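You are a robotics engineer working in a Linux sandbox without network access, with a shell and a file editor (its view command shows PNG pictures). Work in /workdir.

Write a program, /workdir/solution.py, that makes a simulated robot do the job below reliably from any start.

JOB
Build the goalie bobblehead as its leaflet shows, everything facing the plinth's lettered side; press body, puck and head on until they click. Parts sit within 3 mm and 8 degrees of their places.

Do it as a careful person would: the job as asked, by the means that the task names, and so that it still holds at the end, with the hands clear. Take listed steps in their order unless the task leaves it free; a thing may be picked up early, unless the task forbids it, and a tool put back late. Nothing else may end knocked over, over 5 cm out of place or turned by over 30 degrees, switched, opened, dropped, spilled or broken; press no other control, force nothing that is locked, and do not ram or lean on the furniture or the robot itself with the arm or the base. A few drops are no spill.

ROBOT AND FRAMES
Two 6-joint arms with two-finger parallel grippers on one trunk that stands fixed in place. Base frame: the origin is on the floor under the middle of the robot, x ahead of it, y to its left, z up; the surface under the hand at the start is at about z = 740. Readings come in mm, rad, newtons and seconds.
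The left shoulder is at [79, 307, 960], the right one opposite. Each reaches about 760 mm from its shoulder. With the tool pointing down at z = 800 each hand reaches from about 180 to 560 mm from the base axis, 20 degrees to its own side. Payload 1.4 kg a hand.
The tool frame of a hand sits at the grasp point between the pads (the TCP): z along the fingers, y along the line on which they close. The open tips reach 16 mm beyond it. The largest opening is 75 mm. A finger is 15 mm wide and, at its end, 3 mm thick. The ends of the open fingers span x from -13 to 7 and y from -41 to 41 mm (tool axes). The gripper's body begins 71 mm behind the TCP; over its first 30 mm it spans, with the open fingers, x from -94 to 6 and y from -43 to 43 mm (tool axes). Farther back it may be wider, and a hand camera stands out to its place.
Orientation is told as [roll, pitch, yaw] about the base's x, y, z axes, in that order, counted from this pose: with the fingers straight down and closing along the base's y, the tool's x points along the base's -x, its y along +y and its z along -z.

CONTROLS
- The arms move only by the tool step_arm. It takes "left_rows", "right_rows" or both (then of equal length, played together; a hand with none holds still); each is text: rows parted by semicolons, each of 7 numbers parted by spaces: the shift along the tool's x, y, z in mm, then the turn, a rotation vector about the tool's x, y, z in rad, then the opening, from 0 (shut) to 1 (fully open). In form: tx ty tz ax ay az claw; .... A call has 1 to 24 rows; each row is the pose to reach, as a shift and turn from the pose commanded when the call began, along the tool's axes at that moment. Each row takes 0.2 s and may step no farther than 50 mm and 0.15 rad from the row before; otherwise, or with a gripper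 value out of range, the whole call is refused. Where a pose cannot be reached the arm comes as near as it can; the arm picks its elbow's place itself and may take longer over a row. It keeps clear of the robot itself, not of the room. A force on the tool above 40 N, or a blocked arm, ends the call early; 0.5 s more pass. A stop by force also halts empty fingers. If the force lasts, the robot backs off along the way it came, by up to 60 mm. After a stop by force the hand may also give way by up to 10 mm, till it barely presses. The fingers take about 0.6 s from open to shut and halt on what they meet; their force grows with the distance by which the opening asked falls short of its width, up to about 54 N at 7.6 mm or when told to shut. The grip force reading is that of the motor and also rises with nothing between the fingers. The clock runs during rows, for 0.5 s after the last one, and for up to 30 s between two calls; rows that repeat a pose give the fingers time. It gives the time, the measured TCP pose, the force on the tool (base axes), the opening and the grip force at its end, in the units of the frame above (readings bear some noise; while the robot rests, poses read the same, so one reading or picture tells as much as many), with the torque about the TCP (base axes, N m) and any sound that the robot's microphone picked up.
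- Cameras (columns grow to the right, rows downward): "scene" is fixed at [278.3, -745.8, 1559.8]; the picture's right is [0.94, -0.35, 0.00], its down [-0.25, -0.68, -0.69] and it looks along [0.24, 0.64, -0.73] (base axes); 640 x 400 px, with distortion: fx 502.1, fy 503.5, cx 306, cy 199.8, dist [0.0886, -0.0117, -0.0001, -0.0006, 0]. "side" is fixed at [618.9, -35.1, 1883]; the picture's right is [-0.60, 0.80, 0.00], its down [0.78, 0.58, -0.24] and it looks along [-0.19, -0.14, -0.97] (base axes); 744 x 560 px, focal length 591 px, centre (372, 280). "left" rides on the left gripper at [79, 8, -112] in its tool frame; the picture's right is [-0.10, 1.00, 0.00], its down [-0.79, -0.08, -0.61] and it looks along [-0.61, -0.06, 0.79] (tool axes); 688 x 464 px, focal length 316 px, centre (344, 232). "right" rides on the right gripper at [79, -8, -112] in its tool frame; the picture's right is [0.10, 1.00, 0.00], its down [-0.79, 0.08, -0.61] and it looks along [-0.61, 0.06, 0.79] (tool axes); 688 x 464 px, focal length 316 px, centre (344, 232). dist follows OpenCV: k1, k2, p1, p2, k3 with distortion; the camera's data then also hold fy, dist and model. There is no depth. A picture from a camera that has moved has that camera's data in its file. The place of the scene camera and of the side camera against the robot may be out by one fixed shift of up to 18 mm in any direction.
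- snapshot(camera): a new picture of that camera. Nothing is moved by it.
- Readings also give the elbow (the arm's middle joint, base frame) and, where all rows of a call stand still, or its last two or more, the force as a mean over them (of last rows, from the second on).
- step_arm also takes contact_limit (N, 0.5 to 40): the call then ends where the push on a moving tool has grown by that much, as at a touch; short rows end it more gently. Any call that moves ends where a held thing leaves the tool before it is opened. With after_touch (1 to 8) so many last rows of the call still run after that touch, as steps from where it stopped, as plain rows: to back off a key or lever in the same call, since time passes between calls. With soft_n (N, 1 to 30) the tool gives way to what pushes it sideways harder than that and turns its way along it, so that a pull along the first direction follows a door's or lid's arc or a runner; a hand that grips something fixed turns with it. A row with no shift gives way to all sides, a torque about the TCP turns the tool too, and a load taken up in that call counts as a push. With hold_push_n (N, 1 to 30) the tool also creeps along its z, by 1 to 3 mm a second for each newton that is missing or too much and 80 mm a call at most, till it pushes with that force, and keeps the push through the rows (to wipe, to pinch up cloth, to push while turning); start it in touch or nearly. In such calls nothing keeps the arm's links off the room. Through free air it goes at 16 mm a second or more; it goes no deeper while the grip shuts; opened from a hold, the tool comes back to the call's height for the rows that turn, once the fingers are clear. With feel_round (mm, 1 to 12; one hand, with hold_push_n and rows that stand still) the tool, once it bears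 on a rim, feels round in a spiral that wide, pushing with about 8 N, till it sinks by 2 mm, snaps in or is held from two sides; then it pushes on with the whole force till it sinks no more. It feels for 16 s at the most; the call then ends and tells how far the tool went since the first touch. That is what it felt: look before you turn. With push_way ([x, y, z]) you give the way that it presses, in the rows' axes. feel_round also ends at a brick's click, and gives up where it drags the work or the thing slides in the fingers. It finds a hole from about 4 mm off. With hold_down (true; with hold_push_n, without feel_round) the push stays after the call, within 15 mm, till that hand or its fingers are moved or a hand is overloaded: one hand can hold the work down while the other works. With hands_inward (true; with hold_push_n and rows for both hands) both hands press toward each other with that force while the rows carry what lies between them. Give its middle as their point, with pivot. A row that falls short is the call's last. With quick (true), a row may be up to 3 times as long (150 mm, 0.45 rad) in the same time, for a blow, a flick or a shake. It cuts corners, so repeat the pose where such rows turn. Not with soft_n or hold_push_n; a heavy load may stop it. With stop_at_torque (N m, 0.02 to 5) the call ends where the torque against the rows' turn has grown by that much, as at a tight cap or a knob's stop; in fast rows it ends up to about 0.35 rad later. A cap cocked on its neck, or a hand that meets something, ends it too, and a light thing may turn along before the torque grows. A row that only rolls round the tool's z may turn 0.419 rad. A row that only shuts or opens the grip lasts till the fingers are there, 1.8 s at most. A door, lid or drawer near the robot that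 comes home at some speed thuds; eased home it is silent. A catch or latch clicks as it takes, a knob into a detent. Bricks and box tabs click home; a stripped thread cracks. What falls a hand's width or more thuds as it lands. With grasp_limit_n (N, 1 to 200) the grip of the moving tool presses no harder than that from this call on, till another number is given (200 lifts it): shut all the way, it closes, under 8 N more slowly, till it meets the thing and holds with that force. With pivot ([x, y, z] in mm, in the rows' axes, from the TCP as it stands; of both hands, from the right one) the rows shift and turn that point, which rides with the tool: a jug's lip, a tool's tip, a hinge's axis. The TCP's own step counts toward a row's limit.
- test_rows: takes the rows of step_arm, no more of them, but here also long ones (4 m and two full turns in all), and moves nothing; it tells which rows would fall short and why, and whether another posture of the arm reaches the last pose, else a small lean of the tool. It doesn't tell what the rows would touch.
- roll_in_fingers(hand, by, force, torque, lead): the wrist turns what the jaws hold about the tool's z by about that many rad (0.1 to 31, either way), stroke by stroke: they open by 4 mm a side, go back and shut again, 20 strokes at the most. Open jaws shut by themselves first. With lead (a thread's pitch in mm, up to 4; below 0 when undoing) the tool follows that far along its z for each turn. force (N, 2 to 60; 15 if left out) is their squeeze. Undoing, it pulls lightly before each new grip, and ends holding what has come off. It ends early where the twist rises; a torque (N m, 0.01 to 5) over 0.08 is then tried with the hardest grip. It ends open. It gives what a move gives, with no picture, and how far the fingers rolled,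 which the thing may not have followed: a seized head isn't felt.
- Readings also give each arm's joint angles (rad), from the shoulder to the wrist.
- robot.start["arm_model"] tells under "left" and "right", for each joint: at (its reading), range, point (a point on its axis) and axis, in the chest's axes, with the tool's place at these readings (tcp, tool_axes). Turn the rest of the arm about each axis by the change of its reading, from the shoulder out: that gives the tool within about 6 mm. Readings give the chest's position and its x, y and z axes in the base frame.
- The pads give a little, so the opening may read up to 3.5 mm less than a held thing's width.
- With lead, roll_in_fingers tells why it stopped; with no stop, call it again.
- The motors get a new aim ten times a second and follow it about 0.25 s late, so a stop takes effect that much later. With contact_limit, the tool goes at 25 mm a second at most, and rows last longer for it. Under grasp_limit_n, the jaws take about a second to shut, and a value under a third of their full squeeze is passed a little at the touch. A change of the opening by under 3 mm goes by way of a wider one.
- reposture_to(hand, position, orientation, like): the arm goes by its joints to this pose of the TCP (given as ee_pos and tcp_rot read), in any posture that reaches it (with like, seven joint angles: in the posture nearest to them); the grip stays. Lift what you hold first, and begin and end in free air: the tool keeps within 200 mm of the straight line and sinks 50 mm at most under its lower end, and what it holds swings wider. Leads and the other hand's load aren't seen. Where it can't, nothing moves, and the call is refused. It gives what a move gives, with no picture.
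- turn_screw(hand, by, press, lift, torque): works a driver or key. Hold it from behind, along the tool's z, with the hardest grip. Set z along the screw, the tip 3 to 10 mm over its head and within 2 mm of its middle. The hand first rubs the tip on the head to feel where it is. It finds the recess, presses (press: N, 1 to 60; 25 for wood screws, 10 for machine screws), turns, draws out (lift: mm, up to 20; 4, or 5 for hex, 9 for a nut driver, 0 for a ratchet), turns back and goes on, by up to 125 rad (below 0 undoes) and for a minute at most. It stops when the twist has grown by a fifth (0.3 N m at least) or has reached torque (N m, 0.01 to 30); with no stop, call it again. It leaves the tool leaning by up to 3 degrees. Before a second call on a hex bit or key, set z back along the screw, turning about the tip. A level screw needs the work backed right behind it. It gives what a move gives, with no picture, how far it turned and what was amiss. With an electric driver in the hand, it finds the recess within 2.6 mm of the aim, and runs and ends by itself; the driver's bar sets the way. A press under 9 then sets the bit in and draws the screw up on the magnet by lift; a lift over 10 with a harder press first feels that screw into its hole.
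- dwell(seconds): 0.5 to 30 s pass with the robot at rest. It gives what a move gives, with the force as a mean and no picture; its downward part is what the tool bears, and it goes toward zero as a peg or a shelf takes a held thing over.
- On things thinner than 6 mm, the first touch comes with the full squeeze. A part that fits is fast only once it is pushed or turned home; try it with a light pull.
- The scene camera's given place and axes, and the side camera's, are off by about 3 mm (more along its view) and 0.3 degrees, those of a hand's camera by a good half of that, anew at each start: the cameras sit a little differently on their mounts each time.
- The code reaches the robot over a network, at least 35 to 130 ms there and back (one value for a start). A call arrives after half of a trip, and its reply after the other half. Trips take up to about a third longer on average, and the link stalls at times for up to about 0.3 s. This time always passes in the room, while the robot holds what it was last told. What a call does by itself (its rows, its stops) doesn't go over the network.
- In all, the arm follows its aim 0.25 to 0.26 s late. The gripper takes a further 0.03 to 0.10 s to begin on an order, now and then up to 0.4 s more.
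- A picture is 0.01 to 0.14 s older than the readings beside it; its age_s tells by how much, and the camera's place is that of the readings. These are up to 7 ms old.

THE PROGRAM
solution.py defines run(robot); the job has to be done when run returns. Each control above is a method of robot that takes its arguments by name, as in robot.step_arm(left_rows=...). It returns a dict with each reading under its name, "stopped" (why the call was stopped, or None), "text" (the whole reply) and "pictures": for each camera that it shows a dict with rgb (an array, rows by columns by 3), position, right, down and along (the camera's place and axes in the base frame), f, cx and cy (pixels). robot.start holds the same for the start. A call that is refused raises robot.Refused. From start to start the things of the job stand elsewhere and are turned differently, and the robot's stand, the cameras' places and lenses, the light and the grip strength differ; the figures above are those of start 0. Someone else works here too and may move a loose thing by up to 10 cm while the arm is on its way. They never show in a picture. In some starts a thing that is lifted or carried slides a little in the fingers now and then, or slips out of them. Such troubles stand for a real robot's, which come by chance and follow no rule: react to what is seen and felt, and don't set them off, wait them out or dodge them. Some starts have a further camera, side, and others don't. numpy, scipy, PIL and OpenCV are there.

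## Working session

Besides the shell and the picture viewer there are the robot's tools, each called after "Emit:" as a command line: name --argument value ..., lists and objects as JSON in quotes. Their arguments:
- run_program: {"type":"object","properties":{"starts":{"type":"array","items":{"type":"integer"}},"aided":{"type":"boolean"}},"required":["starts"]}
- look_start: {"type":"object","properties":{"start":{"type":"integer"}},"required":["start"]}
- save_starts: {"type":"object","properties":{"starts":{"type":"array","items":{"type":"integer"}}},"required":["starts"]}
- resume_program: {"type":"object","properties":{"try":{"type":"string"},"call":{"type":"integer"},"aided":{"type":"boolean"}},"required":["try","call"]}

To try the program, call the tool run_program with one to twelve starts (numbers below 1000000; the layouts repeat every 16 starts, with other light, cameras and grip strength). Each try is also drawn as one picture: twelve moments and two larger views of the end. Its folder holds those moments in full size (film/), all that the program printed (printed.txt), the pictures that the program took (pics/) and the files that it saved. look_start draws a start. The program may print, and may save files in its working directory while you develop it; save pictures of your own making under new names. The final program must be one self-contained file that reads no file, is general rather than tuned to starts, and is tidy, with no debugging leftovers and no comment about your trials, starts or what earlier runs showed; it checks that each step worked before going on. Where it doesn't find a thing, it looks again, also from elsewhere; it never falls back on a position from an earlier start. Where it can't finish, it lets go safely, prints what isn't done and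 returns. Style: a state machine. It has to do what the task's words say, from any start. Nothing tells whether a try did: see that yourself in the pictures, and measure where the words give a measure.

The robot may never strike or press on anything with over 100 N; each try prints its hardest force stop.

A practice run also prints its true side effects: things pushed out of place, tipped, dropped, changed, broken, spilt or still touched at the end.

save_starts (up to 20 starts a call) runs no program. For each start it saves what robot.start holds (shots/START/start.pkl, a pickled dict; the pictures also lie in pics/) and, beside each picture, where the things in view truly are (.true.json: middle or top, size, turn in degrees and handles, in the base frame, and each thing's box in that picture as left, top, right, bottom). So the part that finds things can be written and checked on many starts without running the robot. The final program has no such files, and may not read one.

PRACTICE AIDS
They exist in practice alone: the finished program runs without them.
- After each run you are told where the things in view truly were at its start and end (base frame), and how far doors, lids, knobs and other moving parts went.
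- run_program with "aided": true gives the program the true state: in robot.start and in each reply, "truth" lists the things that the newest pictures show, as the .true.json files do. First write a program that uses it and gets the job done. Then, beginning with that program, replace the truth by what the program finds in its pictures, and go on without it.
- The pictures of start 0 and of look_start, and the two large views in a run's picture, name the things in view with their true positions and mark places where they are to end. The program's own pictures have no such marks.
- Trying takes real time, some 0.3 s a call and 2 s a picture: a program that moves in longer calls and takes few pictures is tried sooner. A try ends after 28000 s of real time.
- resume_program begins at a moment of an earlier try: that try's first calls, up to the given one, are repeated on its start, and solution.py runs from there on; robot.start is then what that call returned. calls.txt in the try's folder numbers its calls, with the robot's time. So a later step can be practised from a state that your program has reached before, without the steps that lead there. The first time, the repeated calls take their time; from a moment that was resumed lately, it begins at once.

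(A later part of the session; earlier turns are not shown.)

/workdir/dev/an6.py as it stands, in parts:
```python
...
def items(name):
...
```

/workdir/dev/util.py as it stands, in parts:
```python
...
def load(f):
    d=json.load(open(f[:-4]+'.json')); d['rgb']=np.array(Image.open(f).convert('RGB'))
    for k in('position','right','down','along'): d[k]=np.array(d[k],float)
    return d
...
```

```bash
cd /workdir; cat dev/par.py; cat dev/an8.py; cat dev/motion0.py
```

```text
# parametric models used for fitting
PURPLE,GREEN,WHITE,BLACK,GREY,ORANGE,WOOD,GLOSS,HOLE,STEEL=range(10)
def drum(m,c,r,h): return rod(m,np.array(c)-[0,0,h],np.array(c)+[0,0,h],r)
BODY=dict(bz=9.2,lx=10.5,ly=-1,lw=6.9,ld=7.8,lz=47,s0=19,s1=28,s2=37,so=1.2,pz=49.8,px=19,py=12.5,ph=10.6,tz=69.1,tx=19.5,ty=13.5,th=24.7,cz=90.1,cr=8.8,ch=3.1,sx=16.1,sz=80.9,sr=8.3,sh=9,ax=18.6,az=78.8,ar=6.4,ex=22.9,ey=-2.2,ez=65.9,hx=21.3,hy=-14.1,hz=58.4,hr=5.5,kx=-21.2,ky=-17.9,kz=57.6,kw=6.9,kd=2.4,kh=9.7,gx=22,gy=-16,gz=59.8,gw=9,gd=6.3,gh=10.1,nr=4.4,nh=4.6,nz=131,wy=-14,wz=65.8,ww=4.4,wh=3.6,ux=5.8,uz=69.8,vx=2.2,vz=73.2,ur=1.8,uh=2.3)
def body(p):
    p=type('P',(),p); S=box(GREY,(0,0,p.bz/2),(20,12,p.bz/2))
    for s in(-1,1):
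        S+=box(WHITE,(s*p.lx,p.ly,(p.lz+p.bz)/2),(p.lw,p.ld,(p.lz-p.bz)/2))
        for z in(p.s0,p.s1,p.s2): S+=box(GREEN,(s*p.lx,p.ly,z),(p.lw+p.so,p.ld+p.so,.8))
        S+=ball(GREEN,(s*p.sx,0,p.sz),(p.sr,p.sr,p.sh))+rod(PURPLE,(s*p.ax,0,p.az),(s*p.ex,p.ey,p.ez),p.ar)+ball(PURPLE,(s*p.ex,p.ey,p.ez),p.ar)+rod(PURPLE,(s*p.ex,p.ey,p.ez),(s*p.hx,p.hy,p.hz),p.hr)
    S+=ball(BLACK,(0,0,p.pz),(p.px,p.py,p.ph))+ball(PURPLE,(0,0,p.tz),(p.tx,p.ty,p.th))+ball(BLACK,(0,0,p.cz),(p.cr,p.cr,p.ch))
    S+=box(WHITE,(p.kx,p.ky,p.kz),(p.kw,p.kd,p.kh))+ball(ORANGE,(p.gx,p.gy,p.gz),(p.gw,p.gd,p.gh))+drum(WHITE,(0,0,p.nz),p.nr,p.nh)+drum(STEEL,(0,0,109),4,17)
    S+=ball(WHITE,(0,p.wy,p.wz),(p.ww,.3,p.wh))
    for s in(-1,1): S+=ball(WHITE,(s*p.ux,p.wy,p.uz),(p.ur,.3,p.uh))+ball(WHITE,(s*p.vx,p.wy,p.vz),(p.ur,.3,p.uh))
    return S
HEAD=dict(hy=1.198,hz=43.495,hx=22.910,hd=25.581,hh=17.558,ex=20.482,ey=-0.540,ez=55.520,ew=8.248,ed=3.596,eh=8.370,fz=29.009,fx=20.363,fd=19.630,fh=24.325,my=-16.713,mz=17.354,mw=10.205,md=10.633,mh=8.733,ny=-26.314,nz=19.938,nw=4.494,nd=2.679,nh=2.453,cx=6.735,cy=-3.888,cz=17.835,cr=13.991,ix=8.289,iy=-18.042,iz=29.375,ir=1.770,sr=1.100,a0=22.000,a1=178.000,kr=13.490,kh=2.945,by=3.350,br=19.129,b0=22.280,lx=21.717,ly=-3.589,lz=35.964,lw=1.404,ld=5.634,lh=5.179,sy=0.179,sz=40.885,sd=27.309,sh=20.555,qy=4.524,qz=38.359,qx=22.092,qd=21.871,qh=13.388)
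def head(p):
    p=type('P',(),p); S=ball(PURPLE,(0,p.hy,p.hz),(p.hx,p.hd,p.hh))+ball(WHITE,(0,0,p.fz),(p.fx,p.fd,p.fh))+ball(WHITE,(0,p.my,p.mz),(p.mw,p.md,p.mh))+ball(BLACK,(0,p.ny,p.nz),(p.nw,p.nd,p.nh))+drum(BLACK,(0,0,p.kh),p.kr,p.kh)+rod(PURPLE,(0,p.by,p.b0),(0,p.by,40),p.br)+ball(PURPLE,(0,p.qy,p.qz),(p.qx,p.qd,p.qh))
    for s in(-1,1): S+=ball(WHITE,(s*p.ex,p.ey,p.ez),(p.ew,p.ed,p.eh))+ball(WHITE,(s*p.cx,p.cy,p.cz),p.cr)+ball(BLACK,(s*p.ix,p.iy,p.iz),p.ir)+ball(PURPLE,(s*p.lx,p.ly,p.lz),(p.lw,p.ld,p.lh))
    a=np.radians(np.linspace(p.a0,p.a1,9)); P=np.c_[0*a,p.sy-p.sd*np.cos(a),p.sz+p.sh*np.sin(a)]
    for u,v in zip(P,P[1:]): S+=rod(GREEN,u,v,p.sr)
    return S
PLINTH=dict(px=48,py=43,h=18,ry=34,rw=37.45,rd=2.9,sx=-6,sy=-31,sw=21.35,sd=3.1,kw=21.2,kd=13.05,nx=33,ny=-29,nr=1.35)
def plinth(p):
    p=type('P',(),p)
    return box(GLOSS,(0,0,18-p.h/2),(p.px,p.py,p.h/2))+box(HOLE,(0,p.ry,18),(p.rw,p.rd,.02))+box(HOLE,(p.sx,p.sy,18),(p.sw,p.sd,.02))+box(HOLE,(0,0,18),(p.kw,p.kd,.02))+drum(STEEL,(p.nx,p.ny,21),p.nr,3)
BACKDROP=dict(w=35.3,g=71,t=89.3)
def backdrop(p):
    p=type('P',(),p)
    return box(GREY,(0,0,45),(36,2,45))+box(PURPLE,(0,-2,(p.g+90-p.t)/2),(p.w,.02,(p.g-90+p.t)/2))+box(GREEN,(0,-2,(p.g+p.t)/2),(p.w,.02,(p.t-p.g)/2))
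STICK=dict(h=12.000,a=0.190,x=-15.000,pw=4.900,pz=44.000,sw=3.000,top=80.000)
def stick(p):
    p=type('P',(),p); at=lambda z:(p.x-(z-12)*np.tan(p.a),0,z)
    return box(BLACK,(0,0,p.h/2),(20,2,p.h/2))+box(WOOD,at((9+p.pz)/2),(p.pw,1.95,(p.pz-9)/2),-p.a)+box(WOOD,at((40+p.top)/2),(p.sw,1.9,(p.top-40)/2),-p.a)
PUCK=dict(r=9,h=10)
def puck(p): return drum(BLACK,(0,0,p['h']/2),p['r'],p['h']/2)
REST=dict(w=100,d=25,h=16,bx=47.5,bw=37,bd=2.5,sx=-50.5,sw=21,sd=2.5)
def rest(p): return box(WOOD,(0,0,p['h']/2),(p['w'],p['d'],p['h']/2))+box(HOLE,(p['bx'],0,16),(p['bw'],p['bd'],.02))+box(HOLE,(p['sx'],0,16),(p['sw'],p['sd'],.02))
exec(open('/workdir/dev/lib.py').read())
B_=dict(plinth=(plinth,PLINTH),body=(body,BODY),head=(head,HEAD),backdrop=(backdrop,BACKDROP),stick=(stick,STICK),puck=(puck,PUCK),rest=(rest,REST))
SHAPES={k:Shape(f(p)) for k,(f,p) in B_.items()}
exec(open('/workdir/src/f_belief.py').read())
OFF=np.array([0,.018,-.018,.03,0,0])
def see(b,v,side,groups):
    cam=side+' camera'; guess=b; names=[]; info={}
    for g in groups:
        trial=guess
        for _ in range(2):
            sc=trial.scene(cam,g); score,T,share=Finder(v,sc,trial.spread(g[0],cam)).search(sc); trial=trial.told(g[0],cam,T,doubt(2,2,.03,.03))
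        info[g[0]]=(score,share)
        if share>.25 and score>.25*share: guess=trial; names+=g
    b2,sh=b.fitted(v,cam,lambda t:{n:outline(v,t.scene(cam,names),i) for i,n in enumerate(names)},guess,(2.5,2,1.5,1,1))
    return b2,info,sh
def replay(run,corr=lambda L,q,cmd:q+OFF):
    st,log,hist,L,W=loadrun(run); b=Belief(L); out=[]
    for n in('plinth','body','head','puck'): b.put(n,'world',W[n],doubt(2,.1,.001,.02))
    b.put('rest','world',W['backdrop']@shift(-47.5,0,-6),doubt(2,.1,.001,.02)); b.put('backdrop','rest',shift(47.5,0,6),doubt(.5,.3,.015,.005)); b.put('stick','rest',shift(-50.5,0,7),doubt(.5,.3,.015,.005))
    for s in SIDES:
        v=View(st['pictures'][s]); b,sh=b.fitted(v,s+' camera',lambda t:{s:finger_outline(v,t.pose(s,s+' camera'),75)},b,(9,8,6,4,3,2,1.5,1,1))
    for i,l in enumerate(log):
        n=l['tag'][0]; s=l['cam']
        if n not in SHAPES: continue
        b.arm_moved(s,corr(L[s],l['q'][s],l['cmd'][s])); v=View(l['pic']); v.hide_hand(b.local[s+' camera'],75); g=['rest','backdrop','stick'] if n in('rest','backdrop','stick') else [n]
        T0=b.pose(n,s+' camera'); b,info,sh=see(b,v,s,[g]); names=[n]+[k for k in g if k!=n]; sc=b.scene(s+' camera',names)
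        out.append(dict(v=v,scene=sc,idx=0,name=n,names=names,run=run,i=i,side=s,q=l['q'][s],cmd=l['cmd'][s],fit=sh.get(n,0),score=info[g[0]][0],share=info[g[0]][1],inn=untwist(inv(T0)@sc[0][1]),mount=b.local[s+' camera']))
    return out,b,W,L
def show(its,out,cols=7,size=270,dots=True):
    tile([crop(it['v'],np.vstack([outline(it['v'],it['scene'],k).uv for k in range(len(it['scene']))]),size,dots,text='%d %.2f %.2f %.2f'%(k,it.get('fit',0),it.get('score',0),it.get('share',0))) for k,it in enumerate(its)],out,cols)
STAND = Shape(box(0, (0, 0, 860), (152, 425, 32)) + rod(0, (-30, 0, 890), (-30, 0, 1600), 40))
MOUNT = {side: shift(79.2, 7.8 * s, -112.3) @ turn('z', np.radians(90 + 5.57 * s)) @ turn('x', np.radians(-37.77))
         for side, s in (('left', 1), ('right', -1))}
class Arm(Linkage):
    LAG = np.array([.008, .022, .010, .016, .016, .017])
    def __init__(self, robot, side):
        model = robot.start['arm_model'][side]
        chest = np.array(robot.start['chest position'], float)
        super().__init__(chest + np.array(model['point'][0]) * [1, 1, 0])
        self.robot, self.side, self.opening = robot, side, WIDEST
        self.command = self.inverse(pose(chest + model['tcp'], np.array(model['tool_axes']).T))[0]
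        self.take(robot.start); self.hist=[]
    def take(self, reply):
        self.reply=reply; self.q = self.inverse(read_pose(reply, self.side))[0]
    def send(self, commands, opening=None, **options):
        self.opening = self.opening if opening is None else opening
        path=[self.command]
        for q in commands:
            d=untwist(inv(self.forward(path[-1]))@self.forward(q)); n=int(max(np.linalg.norm(d[:3])/44,np.linalg.norm(d[3:])/.135))+1
            path+=list(np.linspace(path[-1],q,n+1)[1:])
        for i in range(1, len(path), 24):
            back=inv(self.forward(self.command)); part=path[i:i+24]
            rows=';'.join(' '.join('%.5f'%v for v in [*untwist(back@self.forward(q)),self.opening/WIDEST]) for q in part)
            q0=self.q
            self.take(self.robot.step_arm(**{self.side+'_rows':rows},**options)); self.command=part[-1]
            self.hist.append((q0,np.array(part),self.q,self.reply[self.side+'_contact_force']))
            if self.reply['stopped']: print('STOP',self.reply['text']); break
    def follow(self, way, speed=38, lag=1.):
        way=np.array([self.q,*way]); T=self.forward(way)
        step=np.maximum(np.linalg.norm(np.diff(T[:,:3,3],axis=0),axis=1),300*Rotation.from_matrix((inv(T[:-1])@T[1:])[:,:3,:3]).magnitude())
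        s=np.r_[0,np.cumsum(step)]; n=int(1.3*s[-1]/speed)+2; t=np.linspace(0,1,n+1); t=s[-1]*(t-.8*np.sin(2*np.pi*t)/(2*np.pi))
        rows=np.array([np.interp(t,s,w) for w in way.T]).T; bias=self.command-self.q; out=[]
        for a,b in zip(rows,rows[1:]):
            bias=np.clip(bias+4*(b-a),-self.LAG*lag,self.LAG*lag); out.append(b+bias)
        self.send(out+out[-1:]*2)
def clearance(arm,q,things,other,floor=0):
    c,r=arm.spheres(q,arm.opening); gap=c[...,2]-TABLE-floor-r
    gap=np.minimum(gap,np.where(np.arange(len(r))<10,99,STAND.distance(c,r)))
    for S,T in things: gap=np.minimum(gap,S.distance(apply(inv(T),c),r))
    oc,orr=other.spheres(other.q,other.opening); k=orr>12
    from scipy.spatial.distance import cdist
    big=r>12; d=(cdist(c[:,big].reshape(-1,3),oc[k])-orr[k]).min(1).reshape(len(c),-1)-r[big]
    return np.minimum(gap.min(-1),d.min(1)-15)
def travel(arm,goal,things,other):
    def raised(q):
        T=arm.forward(q); out=unit((T[:3,3]-arm.base)*[1,1,0])
        Q,ok=arm.inverse(np.array([shift(*(UP*h-out*b))@T for h in(0,50,110,170) for b in(0,60,130)]))
        return list(Q[ok>0]) or [q]
    def leg(a,b):
        n=int(np.abs(b-a).max()/.06)+2; Q=np.linspace(a,b,n); c=clearance(arm,Q,things,other); L=np.linalg.norm((b-a)*[500,500,400,250,200,100])
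        return L*(1+np.mean(np.maximum(0,30-c)**2)/50)+1e5*max(0,6-c.min())
    A,B=raised(arm.q),raised(goal); ca=[leg(arm.q,a) for a in A]; cb=[leg(b,goal) for b in B]; best=(np.inf,)
    for low,i,j in sorted((ca[i]+cb[j]+np.linalg.norm((a-b)*[500,500,400,250,200,100]),i,j) for i,a in enumerate(A) for j,b in enumerate(B)):
        if low>=best[0]: break
        best=min(best,(ca[i]+cb[j]+leg(A[i],B[j]),i,j))
    if best[0]>1e5: return False
    a,b=A[best[1]],B[best[2]]
    arm.follow([*np.linspace(arm.q,a,6)[1:],*np.linspace(a,b,16)[1:],*np.linspace(b,goal,6)[1:]]); return True
```

```bash
cd /workdir; cat dev/lib.py; echo ------; cat dev/x2.py; echo ------; cat dev/x1.py; echo -----; cat dev/an9.py; ls shots/0 shots/0/pics; cat shots/0/pics/000_scene.true.json | head -c 3000
```

```text
import sys,pickle,json,glob,os,time
from PIL import Image
for f in ('src/a_geo.py','dev/par.py','src/c_vision.py','src/e_kin.py'): exec(open('/workdir/'+f).read())
np.set_printoptions(linewidth=200,suppress=True,precision=2)
MOUNT = {side: shift(79.2, 7.8 * s, -112.3) @ turn('z', np.radians(90 + 5.57 * s)) @ turn('x', np.radians(-37.77)) for side, s in (('left', 1), ('right', -1))}
def tile(ims,out,cols):
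    w=max(i.shape[1] for i in ims); h=max(i.shape[0] for i in ims)
    W=np.zeros((h*((len(ims)+cols-1)//cols),w*cols,3),np.uint8)
    for j,i in enumerate(ims): W[(j//cols)*h:(j//cols)*h+i.shape[0],(j%cols)*w:(j%cols)*w+i.shape[1]]=i
    Image.fromarray(W).save(out)
def crop(v,uv,size=300,dots=True,text=''):
    if not len(uv): return np.zeros((size,size,3),np.uint8)
    c=(uv.min(0)+uv.max(0))/2; s=size/((uv.max(0)-uv.min(0)).max()+16); M=np.c_[-np.eye(2)*s,size/2+c*s]
    im=cv2.warpAffine((255*(v.rgb/255)**.55).astype(np.uint8),M,(size,size),flags=cv2.INTER_CUBIC)
    if dots:
        for u in uv@M[:,:2].T+M[:,2]: cv2.circle(im,tuple((u*8).astype(int)),5 if size>320 else 2,(0,255,255),-1,cv2.LINE_AA,3)
    cv2.putText(im,text,(2,12),0,.42,(255,255,0)); return im
def coarse(v,scene,R,idx=None):
    E=[outline(v,scene,i,3) for i in (idx or range(len(scene)))]; uv=np.vstack([e.uv for e in E]); n=np.vstack([e.normal for e in E])
    if len(uv)<10: return np.zeros(2)
    g=np.stack(np.meshgrid(*[np.arange(-R,R+1,1.5)]*2),-1).reshape(-1,2); im=cv2.GaussianBlur(v.rgb,(0,0),1.2); p=uv+g[:,None]
    e=contrast(sample(im,p-1.5*n),sample(im,p+1.5*n))[1]; return g[(e/(e+.4)).mean(1).argmax()]
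def refine(v,scene,idx,sigs=(3,2.5,2,1.5,1,1,1),prior=(.02,100)):
    # rigid motion of the whole scene, about the shape idx[0]
    for sig in sigs:
        T0=scene[idx[0]][1]; J=[];D=[];Wt=[]
        for i in idx:
            e=outline(v,scene,i)
            if len(e.uv)<3: continue
            d,w=match(v,e,sig); J.append(pixel_jacobian(v,scene[i][1],e.points,e.normal)@adjoint(inv(scene[i][1])@T0)); D.append(d); Wt.append(w)
        if not J: return scene,0,np.zeros((6,6))
        J,d,w=np.vstack(J),np.concatenate(D),np.concatenate(Wt); x=np.zeros(6)
        for _ in range(5):
            W=w/(1+((d-J@x)/(.5*sig))**2); H=J.T@(W[:,None]*J); x=np.linalg.solve(H+np.diag([prior[0]]*3+[prior[1]]*3)*sig,J.T@(W*d))
        M=T0@twist(x)@inv(T0); scene=[(s,M@T) for s,T in scene]
    return scene,np.mean((np.abs(d-J@x)<.7)&(w>.1)),H
def loadrun(run):
    st,log,hist,base=pickle.load(open(f'/workdir/runs/{run}/log.pkl','rb')); truth={t['name']:t for l in [st]+log for t in l['truth'] if not('rest' in t['name'] and t['centre'][1]>100)}
    def at(w,off=(0,0),dy=0):
        t=[t for k,t in truth.items() if w in k][0]; return shift(*t['centre'][:2],t['foot_top_z'][0])@turn('z',np.radians(t['yaw']+dy))@shift(*off)
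    W={'plinth':at('bobblehead plinth'),'body':at('goalie body',(0,5.5)),'head':at('bear head',(0,2),-90),'backdrop':at('backdrop'),'stick':at('goalie stick',(5.5,0)),'puck':at('puck'),'rest':at('slotted rest')}
    return st,log,hist,{s:Linkage(b) for s,b in base.items()},W
def bundle(build,par,items,free,sigs=(2,1.5,1,1,1),prior=1.,pp=(.02,100)):
    # items: dict(v,scene,idx); shape scene[idx] is rebuilt; the whole scene moves rigidly
    par=dict(par); p0=np.array([par[k] for k in free],float); nf=len(free)
    for sig in sigs:
        S=Shape(build(par)); dS=[Shape(build({**par,k:par[k]+.01})) for k in free]; rows=[]
        for it in items:
            v,i=it['v'],it['idx']; T=it['scene'][i][1]; it['scene'][i]=(S,T); e=outline(v,it['scene'],i)
            X,_,I=S.rims(inv(T)[:3,3],2.5*np.linalg.norm(inv(T)[:3,3]-S.middle)/v.f); key={tuple(x):j for x,j in zip(X.round(6),I)}; I=np.array([key[tuple(x)] for x in e.points.round(6)])
            U=np.einsum('nij,nj->ni',S.unscale[I],e.points-S.centre[I]); d,w=match(v,e,sig); J=pixel_jacobian(v,T,e.points,e.normal)
            G=np.array([((s.centre[I]+np.einsum('nij,nj->ni',s.scale[I],U)-e.points)*J[:,:3]).sum(1)/.01 for s in dS]).T; rows.append([J,G,d,w,np.zeros(6)])
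        x=np.zeros(nf)
        for _ in range(5):
            H=prior*np.eye(nf); b=prior*.3*(p0-[par[k] for k in free]); keep=[]
            for J,G,d,w,y in rows:
                W=w/(1+((d-G@x-J@y)/(.5*sig))**2); A=inv(J.T@(W[:,None]*J)+np.diag([pp[0]]*3+[pp[1]]*3)); B=J.T@(W[:,None]*G); c=J.T@(W*d)
                H=H+G.T@(W[:,None]*G)-B.T@A@B; b=b+G.T@(W*d)-B.T@A@c; keep.append((A,B,c))
            x=np.linalg.solve(H,b)
            for r,(A,B,c) in zip(rows,keep): r[4]=A@(c-B@x)
        for k,v in zip(free,x): par[k]+=v
        for it,r in zip(items,rows):
            T=it['scene'][it['idx']][1]; M=T@twist(r[4])@inv(T); it['scene']=[(s,M@t) for s,t in it['scene']]
    R=[np.abs(d-G@x-J@y) for J,G,d,w,y in rows]; print('median res',np.median(np.concatenate(R)).round(3),'fit',np.mean(np.concatenate(R)<.7).round(3)); print(','.join('%s=%.2f'%(k,par[k]) for k in free))
    for it in items: it['scene'][it['idx']]=(Shape(build(par)),it['scene'][it['idx']][1])
    return par

def save(name,p):
    import re
    s=open('/workdir/dev/par.py').read(); open('/workdir/dev/par.py','w').write(re.sub(r'(?m)^%s=dict\(.*\)$'%name,name+'=dict('+','.join('%s=%.3f'%kv for kv in p.items())+')',s))
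------
import pickle
def run(robot):
    arms={s:Arm(robot,s) for s in('left','right')}; oth={'left':arms['right'],'right':arms['left']}; log=[]; pics=[]
    park={s:np.array([sg*.6,-.35,1.9,1.2,0,0]) for s,sg in(('left',1),('right',-1))}
    for s,a in arms.items(): travel(a,park[s],[],oth[s])
    for s,sg in(('left',1),('right',-1)):
        a=arms[s]
        for az in(.45,-.1,-.65):
            travel(a,np.array([sg*az,-.3,1.72,1.48,0,0]),[],oth[s]); r=robot.snapshot(camera=s); pics.append(dict(cam=s,pic=r['pictures'][s],q=a.q,cmd=a.command,truth=r['truth']))
        travel(a,park[s],[],oth[s])
    a=arms['right']
    for q in(np.array([-.9,.35,1.65,.7,.2,.3]),np.array([-.9,.85,.9,.5,-.2,-.3])):
        travel(a,q,[],arms['left'])
        def go(tag,*cs):
            a.send(list(cs)+[cs[-1]]*2); log.append((tag,a.command.copy(),a.q.copy(),a.reply['right_contact_force']))
        for sg in(1,-1):
            c=a.command; go('load',*[c+sg*.02*k for k in(1,2,3,4)])
            for d in(1,1,1,1,1,1,2,2,2,4,4): go('step',a.command+sg*d*.001)
            c=a.command
            for d in(0,0,1,2,-2,0): go('again',c-sg*.03,c-sg*.07,c-sg*.07,c-sg*.03,c-sg*.01+sg*d*.001,c+sg*d*.001)
    pickle.dump((dict(robot.start),log,pics),open('log.pkl','wb'))
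------
import pickle
def run(robot):
    np.set_printoptions(linewidth=200,suppress=True)
    rng=np.random.default_rng(int(abs(robot.start['right_ee_pos'][0])*10)); log=[]
    arms={s:Arm(robot,s) for s in('left','right')}; oth={'left':arms['right'],'right':arms['left']}
    truth={}
    def snap(cam,tag):
        r=robot.snapshot(camera=cam)
        for t in r['truth']: truth[t['name']]=t
        log.append(dict(tag=tag,cam=cam,pic=r['pictures'][cam],truth=r['truth'],q={s:a.q for s,a in arms.items()},cmd={s:a.command for s,a in arms.items()},w={s:a.reply[s+'_width'] for s,a in arms.items()},n={s:len(a.hist) for s,a in arms.items()}))
    for t in robot.start['truth']: truth[t['name']]=t
    park={s:np.array([sg*.6,-.35,1.9,1.2,0,0]) for s,sg in(('left',1),('right',-1))}
    for s,a in arms.items(): print(travel(a,park[s],[],oth[s]),a.forward(a.q)[:3,3])
    for s,sg in(('left',1),('right',-1)):
        a=arms[s]
        for az in(.3,-.5):
            print(travel(a,np.array([sg*az,-.3,1.55,1.4,0,0]),[],oth[s]),(a.forward(a.q)@MOUNT[s])[:3,3]); snap(s,('over',az))
        travel(a,park[s],[],oth[s])
    snap('scene',('scene',))
    def at(t,off=(0,0)): return shift(*t['centre'][:2],t['foot_top_z'][0])@turn('z',np.radians(t['yaw']))@shift(*off)
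    find=lambda w:[t for k,t in truth.items() if w in k and (w!='rest' or t['centre'][1]<100)][0]
    W={'plinth':(Shape(plinth(PLINTH)),at(find('plinth'))),'body':(Shape(body(BODY)),at(find('goalie body'),(0,5.5))),'head':(Shape(head(HEAD)),at(find('bear head'))),
       'backdrop':(Shape(backdrop(BACKDROP)),at(find('backdrop'))),'stick':(Shape(stick(STICK)),at(find('goalie stick'),(5.5,0))),'puck':(Shape(puck(PUCK)),at(find('puck')))}
    W['rest']=(Shape(rest(REST)),W['backdrop'][1]@shift(-47.5,0,-6))
    things=list(W.values())+[(Shape(box(0,(0,200,130),(330,90,135))),W['plinth'][1]),(Shape(box(0,(-520,0,20),(250,250,60))),W['plinth'][1])]
    def views(side,name,n,dist,roll=.25,els=(20,75),azs=1.3):
        a=arms[side]; S,T=W[name]; t=apply(T,S.middle); N=3000; az0=np.arctan2(*(t-a.base)[1::-1])
        az=az0+rng.uniform(-azs,azs,N); el=np.radians(rng.uniform(*els,N))
        C=shift(*t)@turn('z',az)@turn('y',np.pi/2+el)@turn('z',np.pi/2+rng.normal(0,roll,N))@shift(z=-rng.uniform(*dist,N))@turn('y',rng.uniform(-.25,.25,N))@turn('x',-rng.uniform(.25,.42,N))
        Q,ok=a.inverse(C@inv(MOUNT[side])); Q=Q[ok>.04][:600]; Q=Q[clearance(a,Q,things,oth[side])>32]
        if not len(Q): print('none',side,name); return
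        pick=[0]; D=lambda q:np.linalg.norm((Q-q)*[2,1,1,1,1,1],axis=1)
        for _ in range(n-1): pick.append(np.min([D(Q[i]) for i in pick],0).argmax())
        pick=list(set(pick))
        while pick:
            i=min(pick,key=lambda i:D(a.q)[i]); pick.remove(i)
            if travel(a,Q[i],things,oth[side]):
                snap(side,(name,)); print(side,name,Q[i].round(2),((a.q-Q[i])*1000).round(),((a.command-a.q)*1000).round())
    views('right','plinth',20,(170,300),.4,azs=2)
    for name,n,d in(('head',7,(130,200)),('body',5,(170,230)),('puck',3,(130,200)),('rest',4,(200,300)),('stick',4,(140,200)),('backdrop',3,(160,220))): views('right',name,n,d,azs=2,els=(10,75))
    travel(arms['right'],park['right'],things,arms['left'])
    views('left','plinth',8,(170,330),.4,azs=2)
    pickle.dump((dict(robot.start),log,{s:a.hist for s,a in arms.items()},{s:a.base for s,a in arms.items()}),open('log.pkl','wb'))
-----
exec(open('/workdir/dev/an8.py').read())
D=pickle.load(open('/tmp/fits.pkl','rb'))
def torque(L,q):
    F=L.frames(q); masses=[(1,(0,0,130),1.3),(2,(0,0,130),1.0),(3,(-30,0,60),.6),(6,(-44,0,-110),.9)]; t=np.zeros(6)
    for j,ax in enumerate((2,1,1,1,0,2)):
        for k,p,m in masses:
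            if k>=j: t[j]+=np.cross(apply(F[k],p)-F[j][:3,3],[0,0,-m*9.81e-3])@F[j][:3,ax]
    return t
def regress(use,say=True):
    keys={}; rows=[]
    for d in D:
        L=Linkage(d['L']); q=d['q']; tool=L.forward(q+OFF); M,PM=d['fing']; T0=inv(tool@M)@d['W']; r=untwist(inv(T0)@d['T']); J=-adjoint(inv(d['W'])@tool)@L.jacobian(q+OFF); a=(d['run'],d['s']); tq=torque(L,q); mid=apply(T0,SHAPES[d['n']].middle)
        cols={('o',a):(J,[.03]*6),('m',a):(-adjoint(inv(T0))@np.linalg.cholesky(PM),[1]*6),('p',d['run'],d['n']):(np.eye(6)[:,[0,1,5]],[1.,1.,.01 if d['n']!='puck' else 9]),('z',d['n']):(np.r_[T0[:3,:3].T@mid,0,0,0][:,None],[.03 if d['n'] in('head','body','puck') else .001])}
        opt={'b':(J*np.clip((d['cmd']-q)/.006,-1,1),[.01]*6),'g':((J*tq)[:,1:6],[.01,.01,.03,.03,.05]),'h':((J*np.tanh(tq/.12))[:,3:6],[.01]*3),'f':(np.r_[T0[2,:3]*mid[2],0,0,0][:,None],[.02]),'s':(J*(q-[0,.5,1.7,.5,0,0]),[.02]*6),
             't':(-adjoint(inv(d['W'])@shift(*L.base))[:,[0,1,2,3,4]],[2,2,2,.01,.01]),'k':(np.hstack([-adjoint(inv(d['W'])@F) for F in L.frames(q)[1:7]]),([1]*3+[.01]*3)*6)}
        for c in use: cols[(c.lower(),a if c.isupper() else 0)]=opt[c.lower()]
        for k,(c,sg) in cols.items(): keys.setdefault(k,(sum(len(x[1]) for x in keys.values()),sg))
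        Ad=adjoint(inv(d['W'])@tool); rows.append((cols,r,inv(inv(d['H']+1e-6*np.eye(6))+Ad@np.diag(np.array([.7]*3+[.004]*3)**2)@Ad.T)))
    sg=np.concatenate([x[1] for x in keys.values()]); A=np.zeros((len(rows),6,len(sg)))
    for a,(cols,_,_) in zip(A,rows):
        for k,(c,s) in cols.items(): a[:,keys[k][0]:keys[k][0]+len(s)]=c
    w=np.ones(len(rows))
    for _ in range(5):
        Hh=sum(k*a.T@h@a for k,a,(_,r,h) in zip(w,A,rows))+np.diag(sg**-2.); x=np.linalg.solve(Hh,sum(k*a.T@h@r for k,a,(_,r,h) in zip(w,A,rows)))
        res=np.array([r-a@x for a,(_,r,h) in zip(A,rows)]); chi=np.array([e@h@e for e,(_,r,h) in zip(res,rows)]); w=1/(1+chi/20)
    k=np.array([d['n']=='plinth' for d in D]); print(use,'chi',chi.mean().round(1),np.median(chi).round(1),'plinth rms',res[k].std(0)*[1,1,1,57,57,57],'evidence',round((20*np.log1p(chi/20)).sum()+((x/sg)**2).sum()+np.linalg.slogdet(Hh*np.outer(sg,sg))[1]))
    if say:
        for k,(i,s) in keys.items():
            if k[0] not in 'mp': print('   ',k,(x[i:i+len(s)]*np.where(np.array(s)<.1,1000,1)).round(1))
    return chi
if __name__=='__main__':
    for use in('','b','g','bg','bgh','bghf','bghF','bghs','bghS','bght','bghT','bghk','bghK','BGH'): regress(use,use in('bghF',))
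shots/0:
pics
start.pkl

shots/0/pics:
000_left.json
000_left.png
000_left.true.json
000_right.json
000_right.png
000_right.true.json
000_scene.json
000_scene.png
000_scene.true.json
000_side.json
000_side.png
000_side.true.json
{"time_s": 0.0, "things": [{"name": "backdrop board", "centre": [575.0, -441.0, 791.0], "size": [72.0, 4.0, 90.0], "yaw": -92.0, "tilt": 0, "foot_top_z": [746.0, 836.0], "box": [397, 309, 427, 374]}, {"name": "goalie stick", "centre": [578.0, -338.0, 787.0], "size": [51.0, 4.0, 80.0], "yaw": -92.0, "tilt": 0, "foot_top_z": [747.0, 827.0], "box": [378, 268, 389, 314]}, {"name": "goalie body", "centre": [479.0, 89.0, 786.0], "size": [64.0, 35.0, 93.0], "yaw": 161.0, "tilt": 0, "foot_top_z": [740.0, 833.0], "box": [248, 140, 274, 175]}, {"name": "tiny puck", "centre": [669.0, 80.0, 745.0], "size": [18.0, 18.0, 10.0], "yaw": 38.0, "tilt": 0, "foot_top_z": [740.0, 750.0], "box": [335, 149, 343, 157]}, {"name": "polar bear head", "centre": [464.0, -165.0, 772.0], "size": [53.0, 56.0, 64.0], "yaw": 158.0, "tilt": 0, "foot_top_z": [740.0, 804.0], "box": [278, 223, 307, 258]}, {"name": "small cherry jar", "centre": [65.0, -472.0, 773.0], "size": [50.0, 50.0, 66.0], "yaw": 180.0, "tilt": 0, "foot_top_z": [740.0, 806.0]}, {"name": "small sage tin", "centre": [65.0, -562.0, 768.0], "size": [46.0, 46.0, 56.0], "yaw": 180.0, "tilt": 0, "foot_top_z": [740.0, 796.0]}, {"name": "mini ginger ale can", "centre": [-35.0, -472.0, 784.0], "size": [53.0, 53.0, 88.0], "yaw": 180.0, "tilt": 0, "foot_top_z": [740.0, 828.0]}, {"name": "small juice box", "centre": [-35.0, -562.0, 782.0], "size": [50.0, 38.0, 85.0], "yaw": 180.0, "tilt": 0, "foot_top_z": [740.0, 825.0]}, {"name": "thumb nut", "centre": [580.0, 350.0, 747.0], "size": [26.0, 26.0, 15.0], "yaw": -90.0, "tilt":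 0, "foot_top_z": [740.0, 755.0], "box": [266, 93, 275, 102]}, {"name": "chilling stone box", "centre": [15.0, -642.0, 758.0], "size": [100.0, 40.0, 36.0], "yaw": 180.0, "tilt": 0, "foot_top_z": [740.0, 776.0]}, {"name": "blue battery", "centre": [580.0, 288.0, 765.0], "size": [26.0, 26.0, 50.0], "yaw": -90.0, "tilt": 0, "foot_top_z": [740.0, 790.0], "box": [272, 95, 282, 116]}, {"name": "neck spring", "centre": [477.0, 84.0, 855.0], "moves": "turns", "axis": [-0.95, 0.32, 0.0], "pivot": [477.0, 84.0, 876.0], "now": -0.0, "shut_open": [0.0, 10.0], "box": [257, 126, 263, 143]}, {"name": "yellow button cap", "centre": [580.0, 220.0, 749.0], "size": [40.0, 40.0, 18.0], "yaw": -90.0, "tilt": 0, "foot_top_z": [740.0, 758.0], "box": [278, 119, 294, 133]}, {"name": "goal light base", "centre": [620.0, 537.0, 769.0], "size": [275.0, 120.0, 58.0], "yaw": -90.0, "tilt": 0, "foot_top_z": [740.0, 798.0], "box": [232, 29, 299, 91]}, {"name": "thumb nut", "centre": [645.0, 350.0, 747.0], "size": [26.0, 26.0, 15.0], "yaw": -90.0, "tilt": 0, "foot_top_z": [740.0, 755.0], "box": [289, 88, 298, 97]}]}
```

View /workdir/start0/pics/000_side.png

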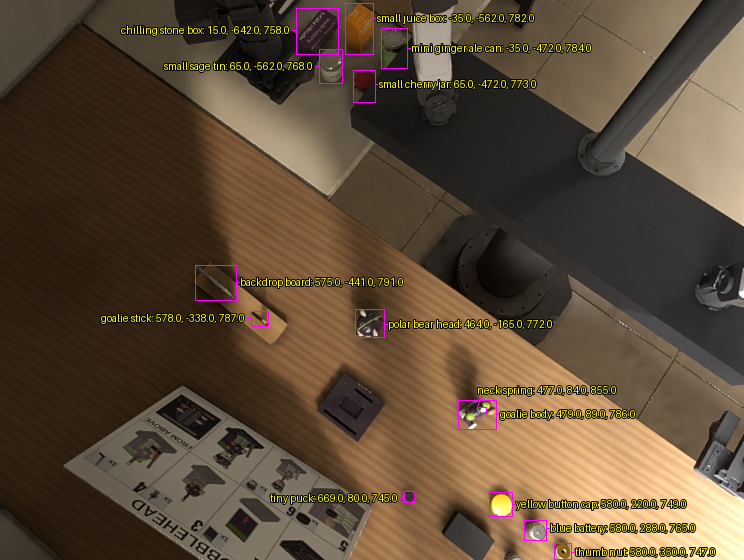

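View /workdir/start0/pics/000_scene.png

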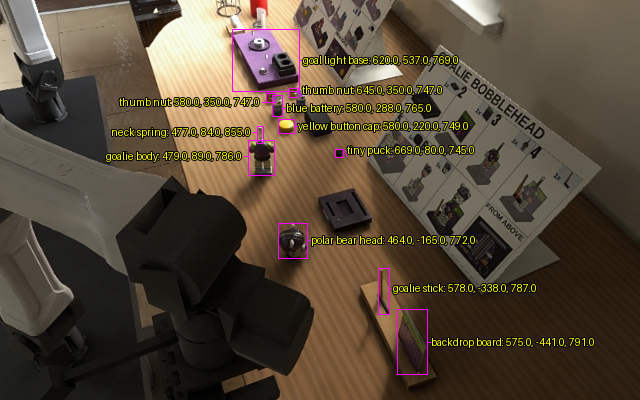

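```bash
cd /workdir; cat > /tmp/l.py <<'E'
import json,glob,pickle
for s in range(16):
    T={}
    for f in glob.glob(f'shots/{s}/pics/*.true.json'):
        for t in json.load(open(f))['things']: T[t['name']+(str(t['centre'][:2]) if 'rest' in t['name'] else '')]=t
    out=[]
    for w in('bobblehead plinth','backdrop','goalie stick','goalie body','bear head','tiny puck','leaflet'):
        t=[t for k,t in T.items() if w in k]
        out.append(w.split()[-1][:4]+' '+(' '.join('(%d,%d,%d)'%(*x['centre'][:2],x.get('yaw',0)) for x in t) if t else '-'))
    st=pickle.load(open(f'shots/{s}/start.pkl','rb'))
    print(s,' '.join(out),list(st['pictures'])[3:] , st['chest position'])
E
python3 /tmp/l.py; ls runs/008_start16; python3 -c "
import pickle
st,log,pics=pickle.load(open('runs/008_start16/log.pkl','rb'))
print({t['name'] for p in pics for t in p['truth']})
print([t for p in pics for t in p['truth'] if 'plinth' in t['name']][0])
"
```

```text
0 plin - back (575,-441,-92) stic (578,-338,-92) body (479,89,161) head (464,-165,158) puck (669,80,38) leaf - ['side'] [0.0, 0.2, 959.8]
1 plin (455,-150,-90) back (477,-394,-84) stic (466,-292,-84) body (326,-311,169) head (419,-519,25) puck (475,-49,-39) leaf - ['side'] [0.1, -0.0, 960.0]
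2 plin (428,216,-45) back (605,37,-14) stic (505,62,-14) body (559,223,125) head (322,147,175) puck (411,109,-36) leaf (596,447,-59) ['side'] [0.1, -0.3, 959.8]
3 plin (499,-286,-135) back (272,-579,-154) stic (365,-533,-154) body (603,-147,-169) head (480,-133,117) puck (395,-366,27) leaf - ['side'] [-0.2, 0.0, 960.0]
4 plin (505,-200,-90) back (489,-525,-58) stic (434,-438,-58) body (484,-336,41) head (325,-126,-31) puck (529,-82,-40) leaf - ['side'] [-0.0, -0.2, 960.1]
5 plin (505,-150,-90) back (409,-460,-73) stic (379,-361,-73) body (497,14,-103) head (537,-275,-30) puck (384,-273,56) leaf - ['side'] [-0.1, 0.0, 960.2]
6 plin (555,-200,-90) back (545,-475,-108) stic (576,-376,-108) body (407,-173,158) head (454,-326,19) puck (447,47,65) leaf - ['side'] [0.0, 0.1, 960.0]
7 plin (405,-100,-90) back (307,-394,-123) stic (364,-307,-123) body (460,-253,105) head (236,-170,12) puck (414,28,-165) leaf (636,-56,-90) ['side'] [-0.2, -0.0, 960.0]
8 plin (605,-150,-90) back (503,-487,-83) stic (492,-384,-83) body (486,-62,-106) head (511,44,146) puck (525,-153,-179) leaf - ['side'] [0.0, 0.0, 960.0]
9 plin (555,-150,-90) back (546,-523,-99) stic (562,-421,-99) body (397,-146,-17) head (391,-328,30) puck (521,-30,-20) leaf - ['side'] [0.1, 0.1, 959.8]
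10 plin (455,-200,-90) back (503,-459,-51) stic (438,-379,-51) body (509,-36,-20) head (338,-256,-57) puck (371,-153,17) leaf - ['side'] [-0.1, -0.0, 960.0]
11 plin (455,-200,-90) back (408,-442,-73) stic (378,-343,-73) body (505,-445,-55) head (425,-592,22) puck (420,-87,-3) leaf (694,-211,-87) ['side'] [-0.0, -0.2, 960.1]
12 plin (555,-150,-90) back (529,-456,-59) stic (476,-367,-59) body (550,-250,72) head (643,-488,101) puck (511,63,8) leaf - ['side'] [-0.0, 0.0, 960.0]
13 plin (505,-200,-90) back (518,-525,-96) stic (529,-422,-96) body (383,-164,-35) head (437,-358,107) puck (521,1,157) leaf - ['side'] [0.1, -0.1, 959.9]
14 plin (505,-100,-90) back (561,-355,-75) stic (534,-255,-75) body (338,-200,-72) head (492,113,174) puck (420,-228,-153) leaf - ['side'] [-0.0, -0.1, 960.0]
15 plin (499,216,-45) back (751,-23,-45) stic (678,51,-45) body (363,151,24) head (519,35,-93) puck (442,127,-152) leaf - ['side'] [0.1, -0.1, 959.9]
calls.txt
film
film.png
log.pkl
pics
printed.txt
solution.py
{'goalie body', 'tiny puck', 'small sage tin', 'goalie stick', 'polar bear head', 'slotted rest', 'neck spring', 'small cherry jar', 'backdrop board'}Traceback (most recent call last):
  File "<string>", line 5, in <module>
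    print([t for p in pics for t in p['truth'] if 'plinth' in t['name']][0])
          ~~~~~~~~~~~~~~~~~~~~~~~~~~~~~~~~~~~~~~~~~~~~~~~~~~~~~~~~~~~~~~^^^
IndexError: list index out of range
```

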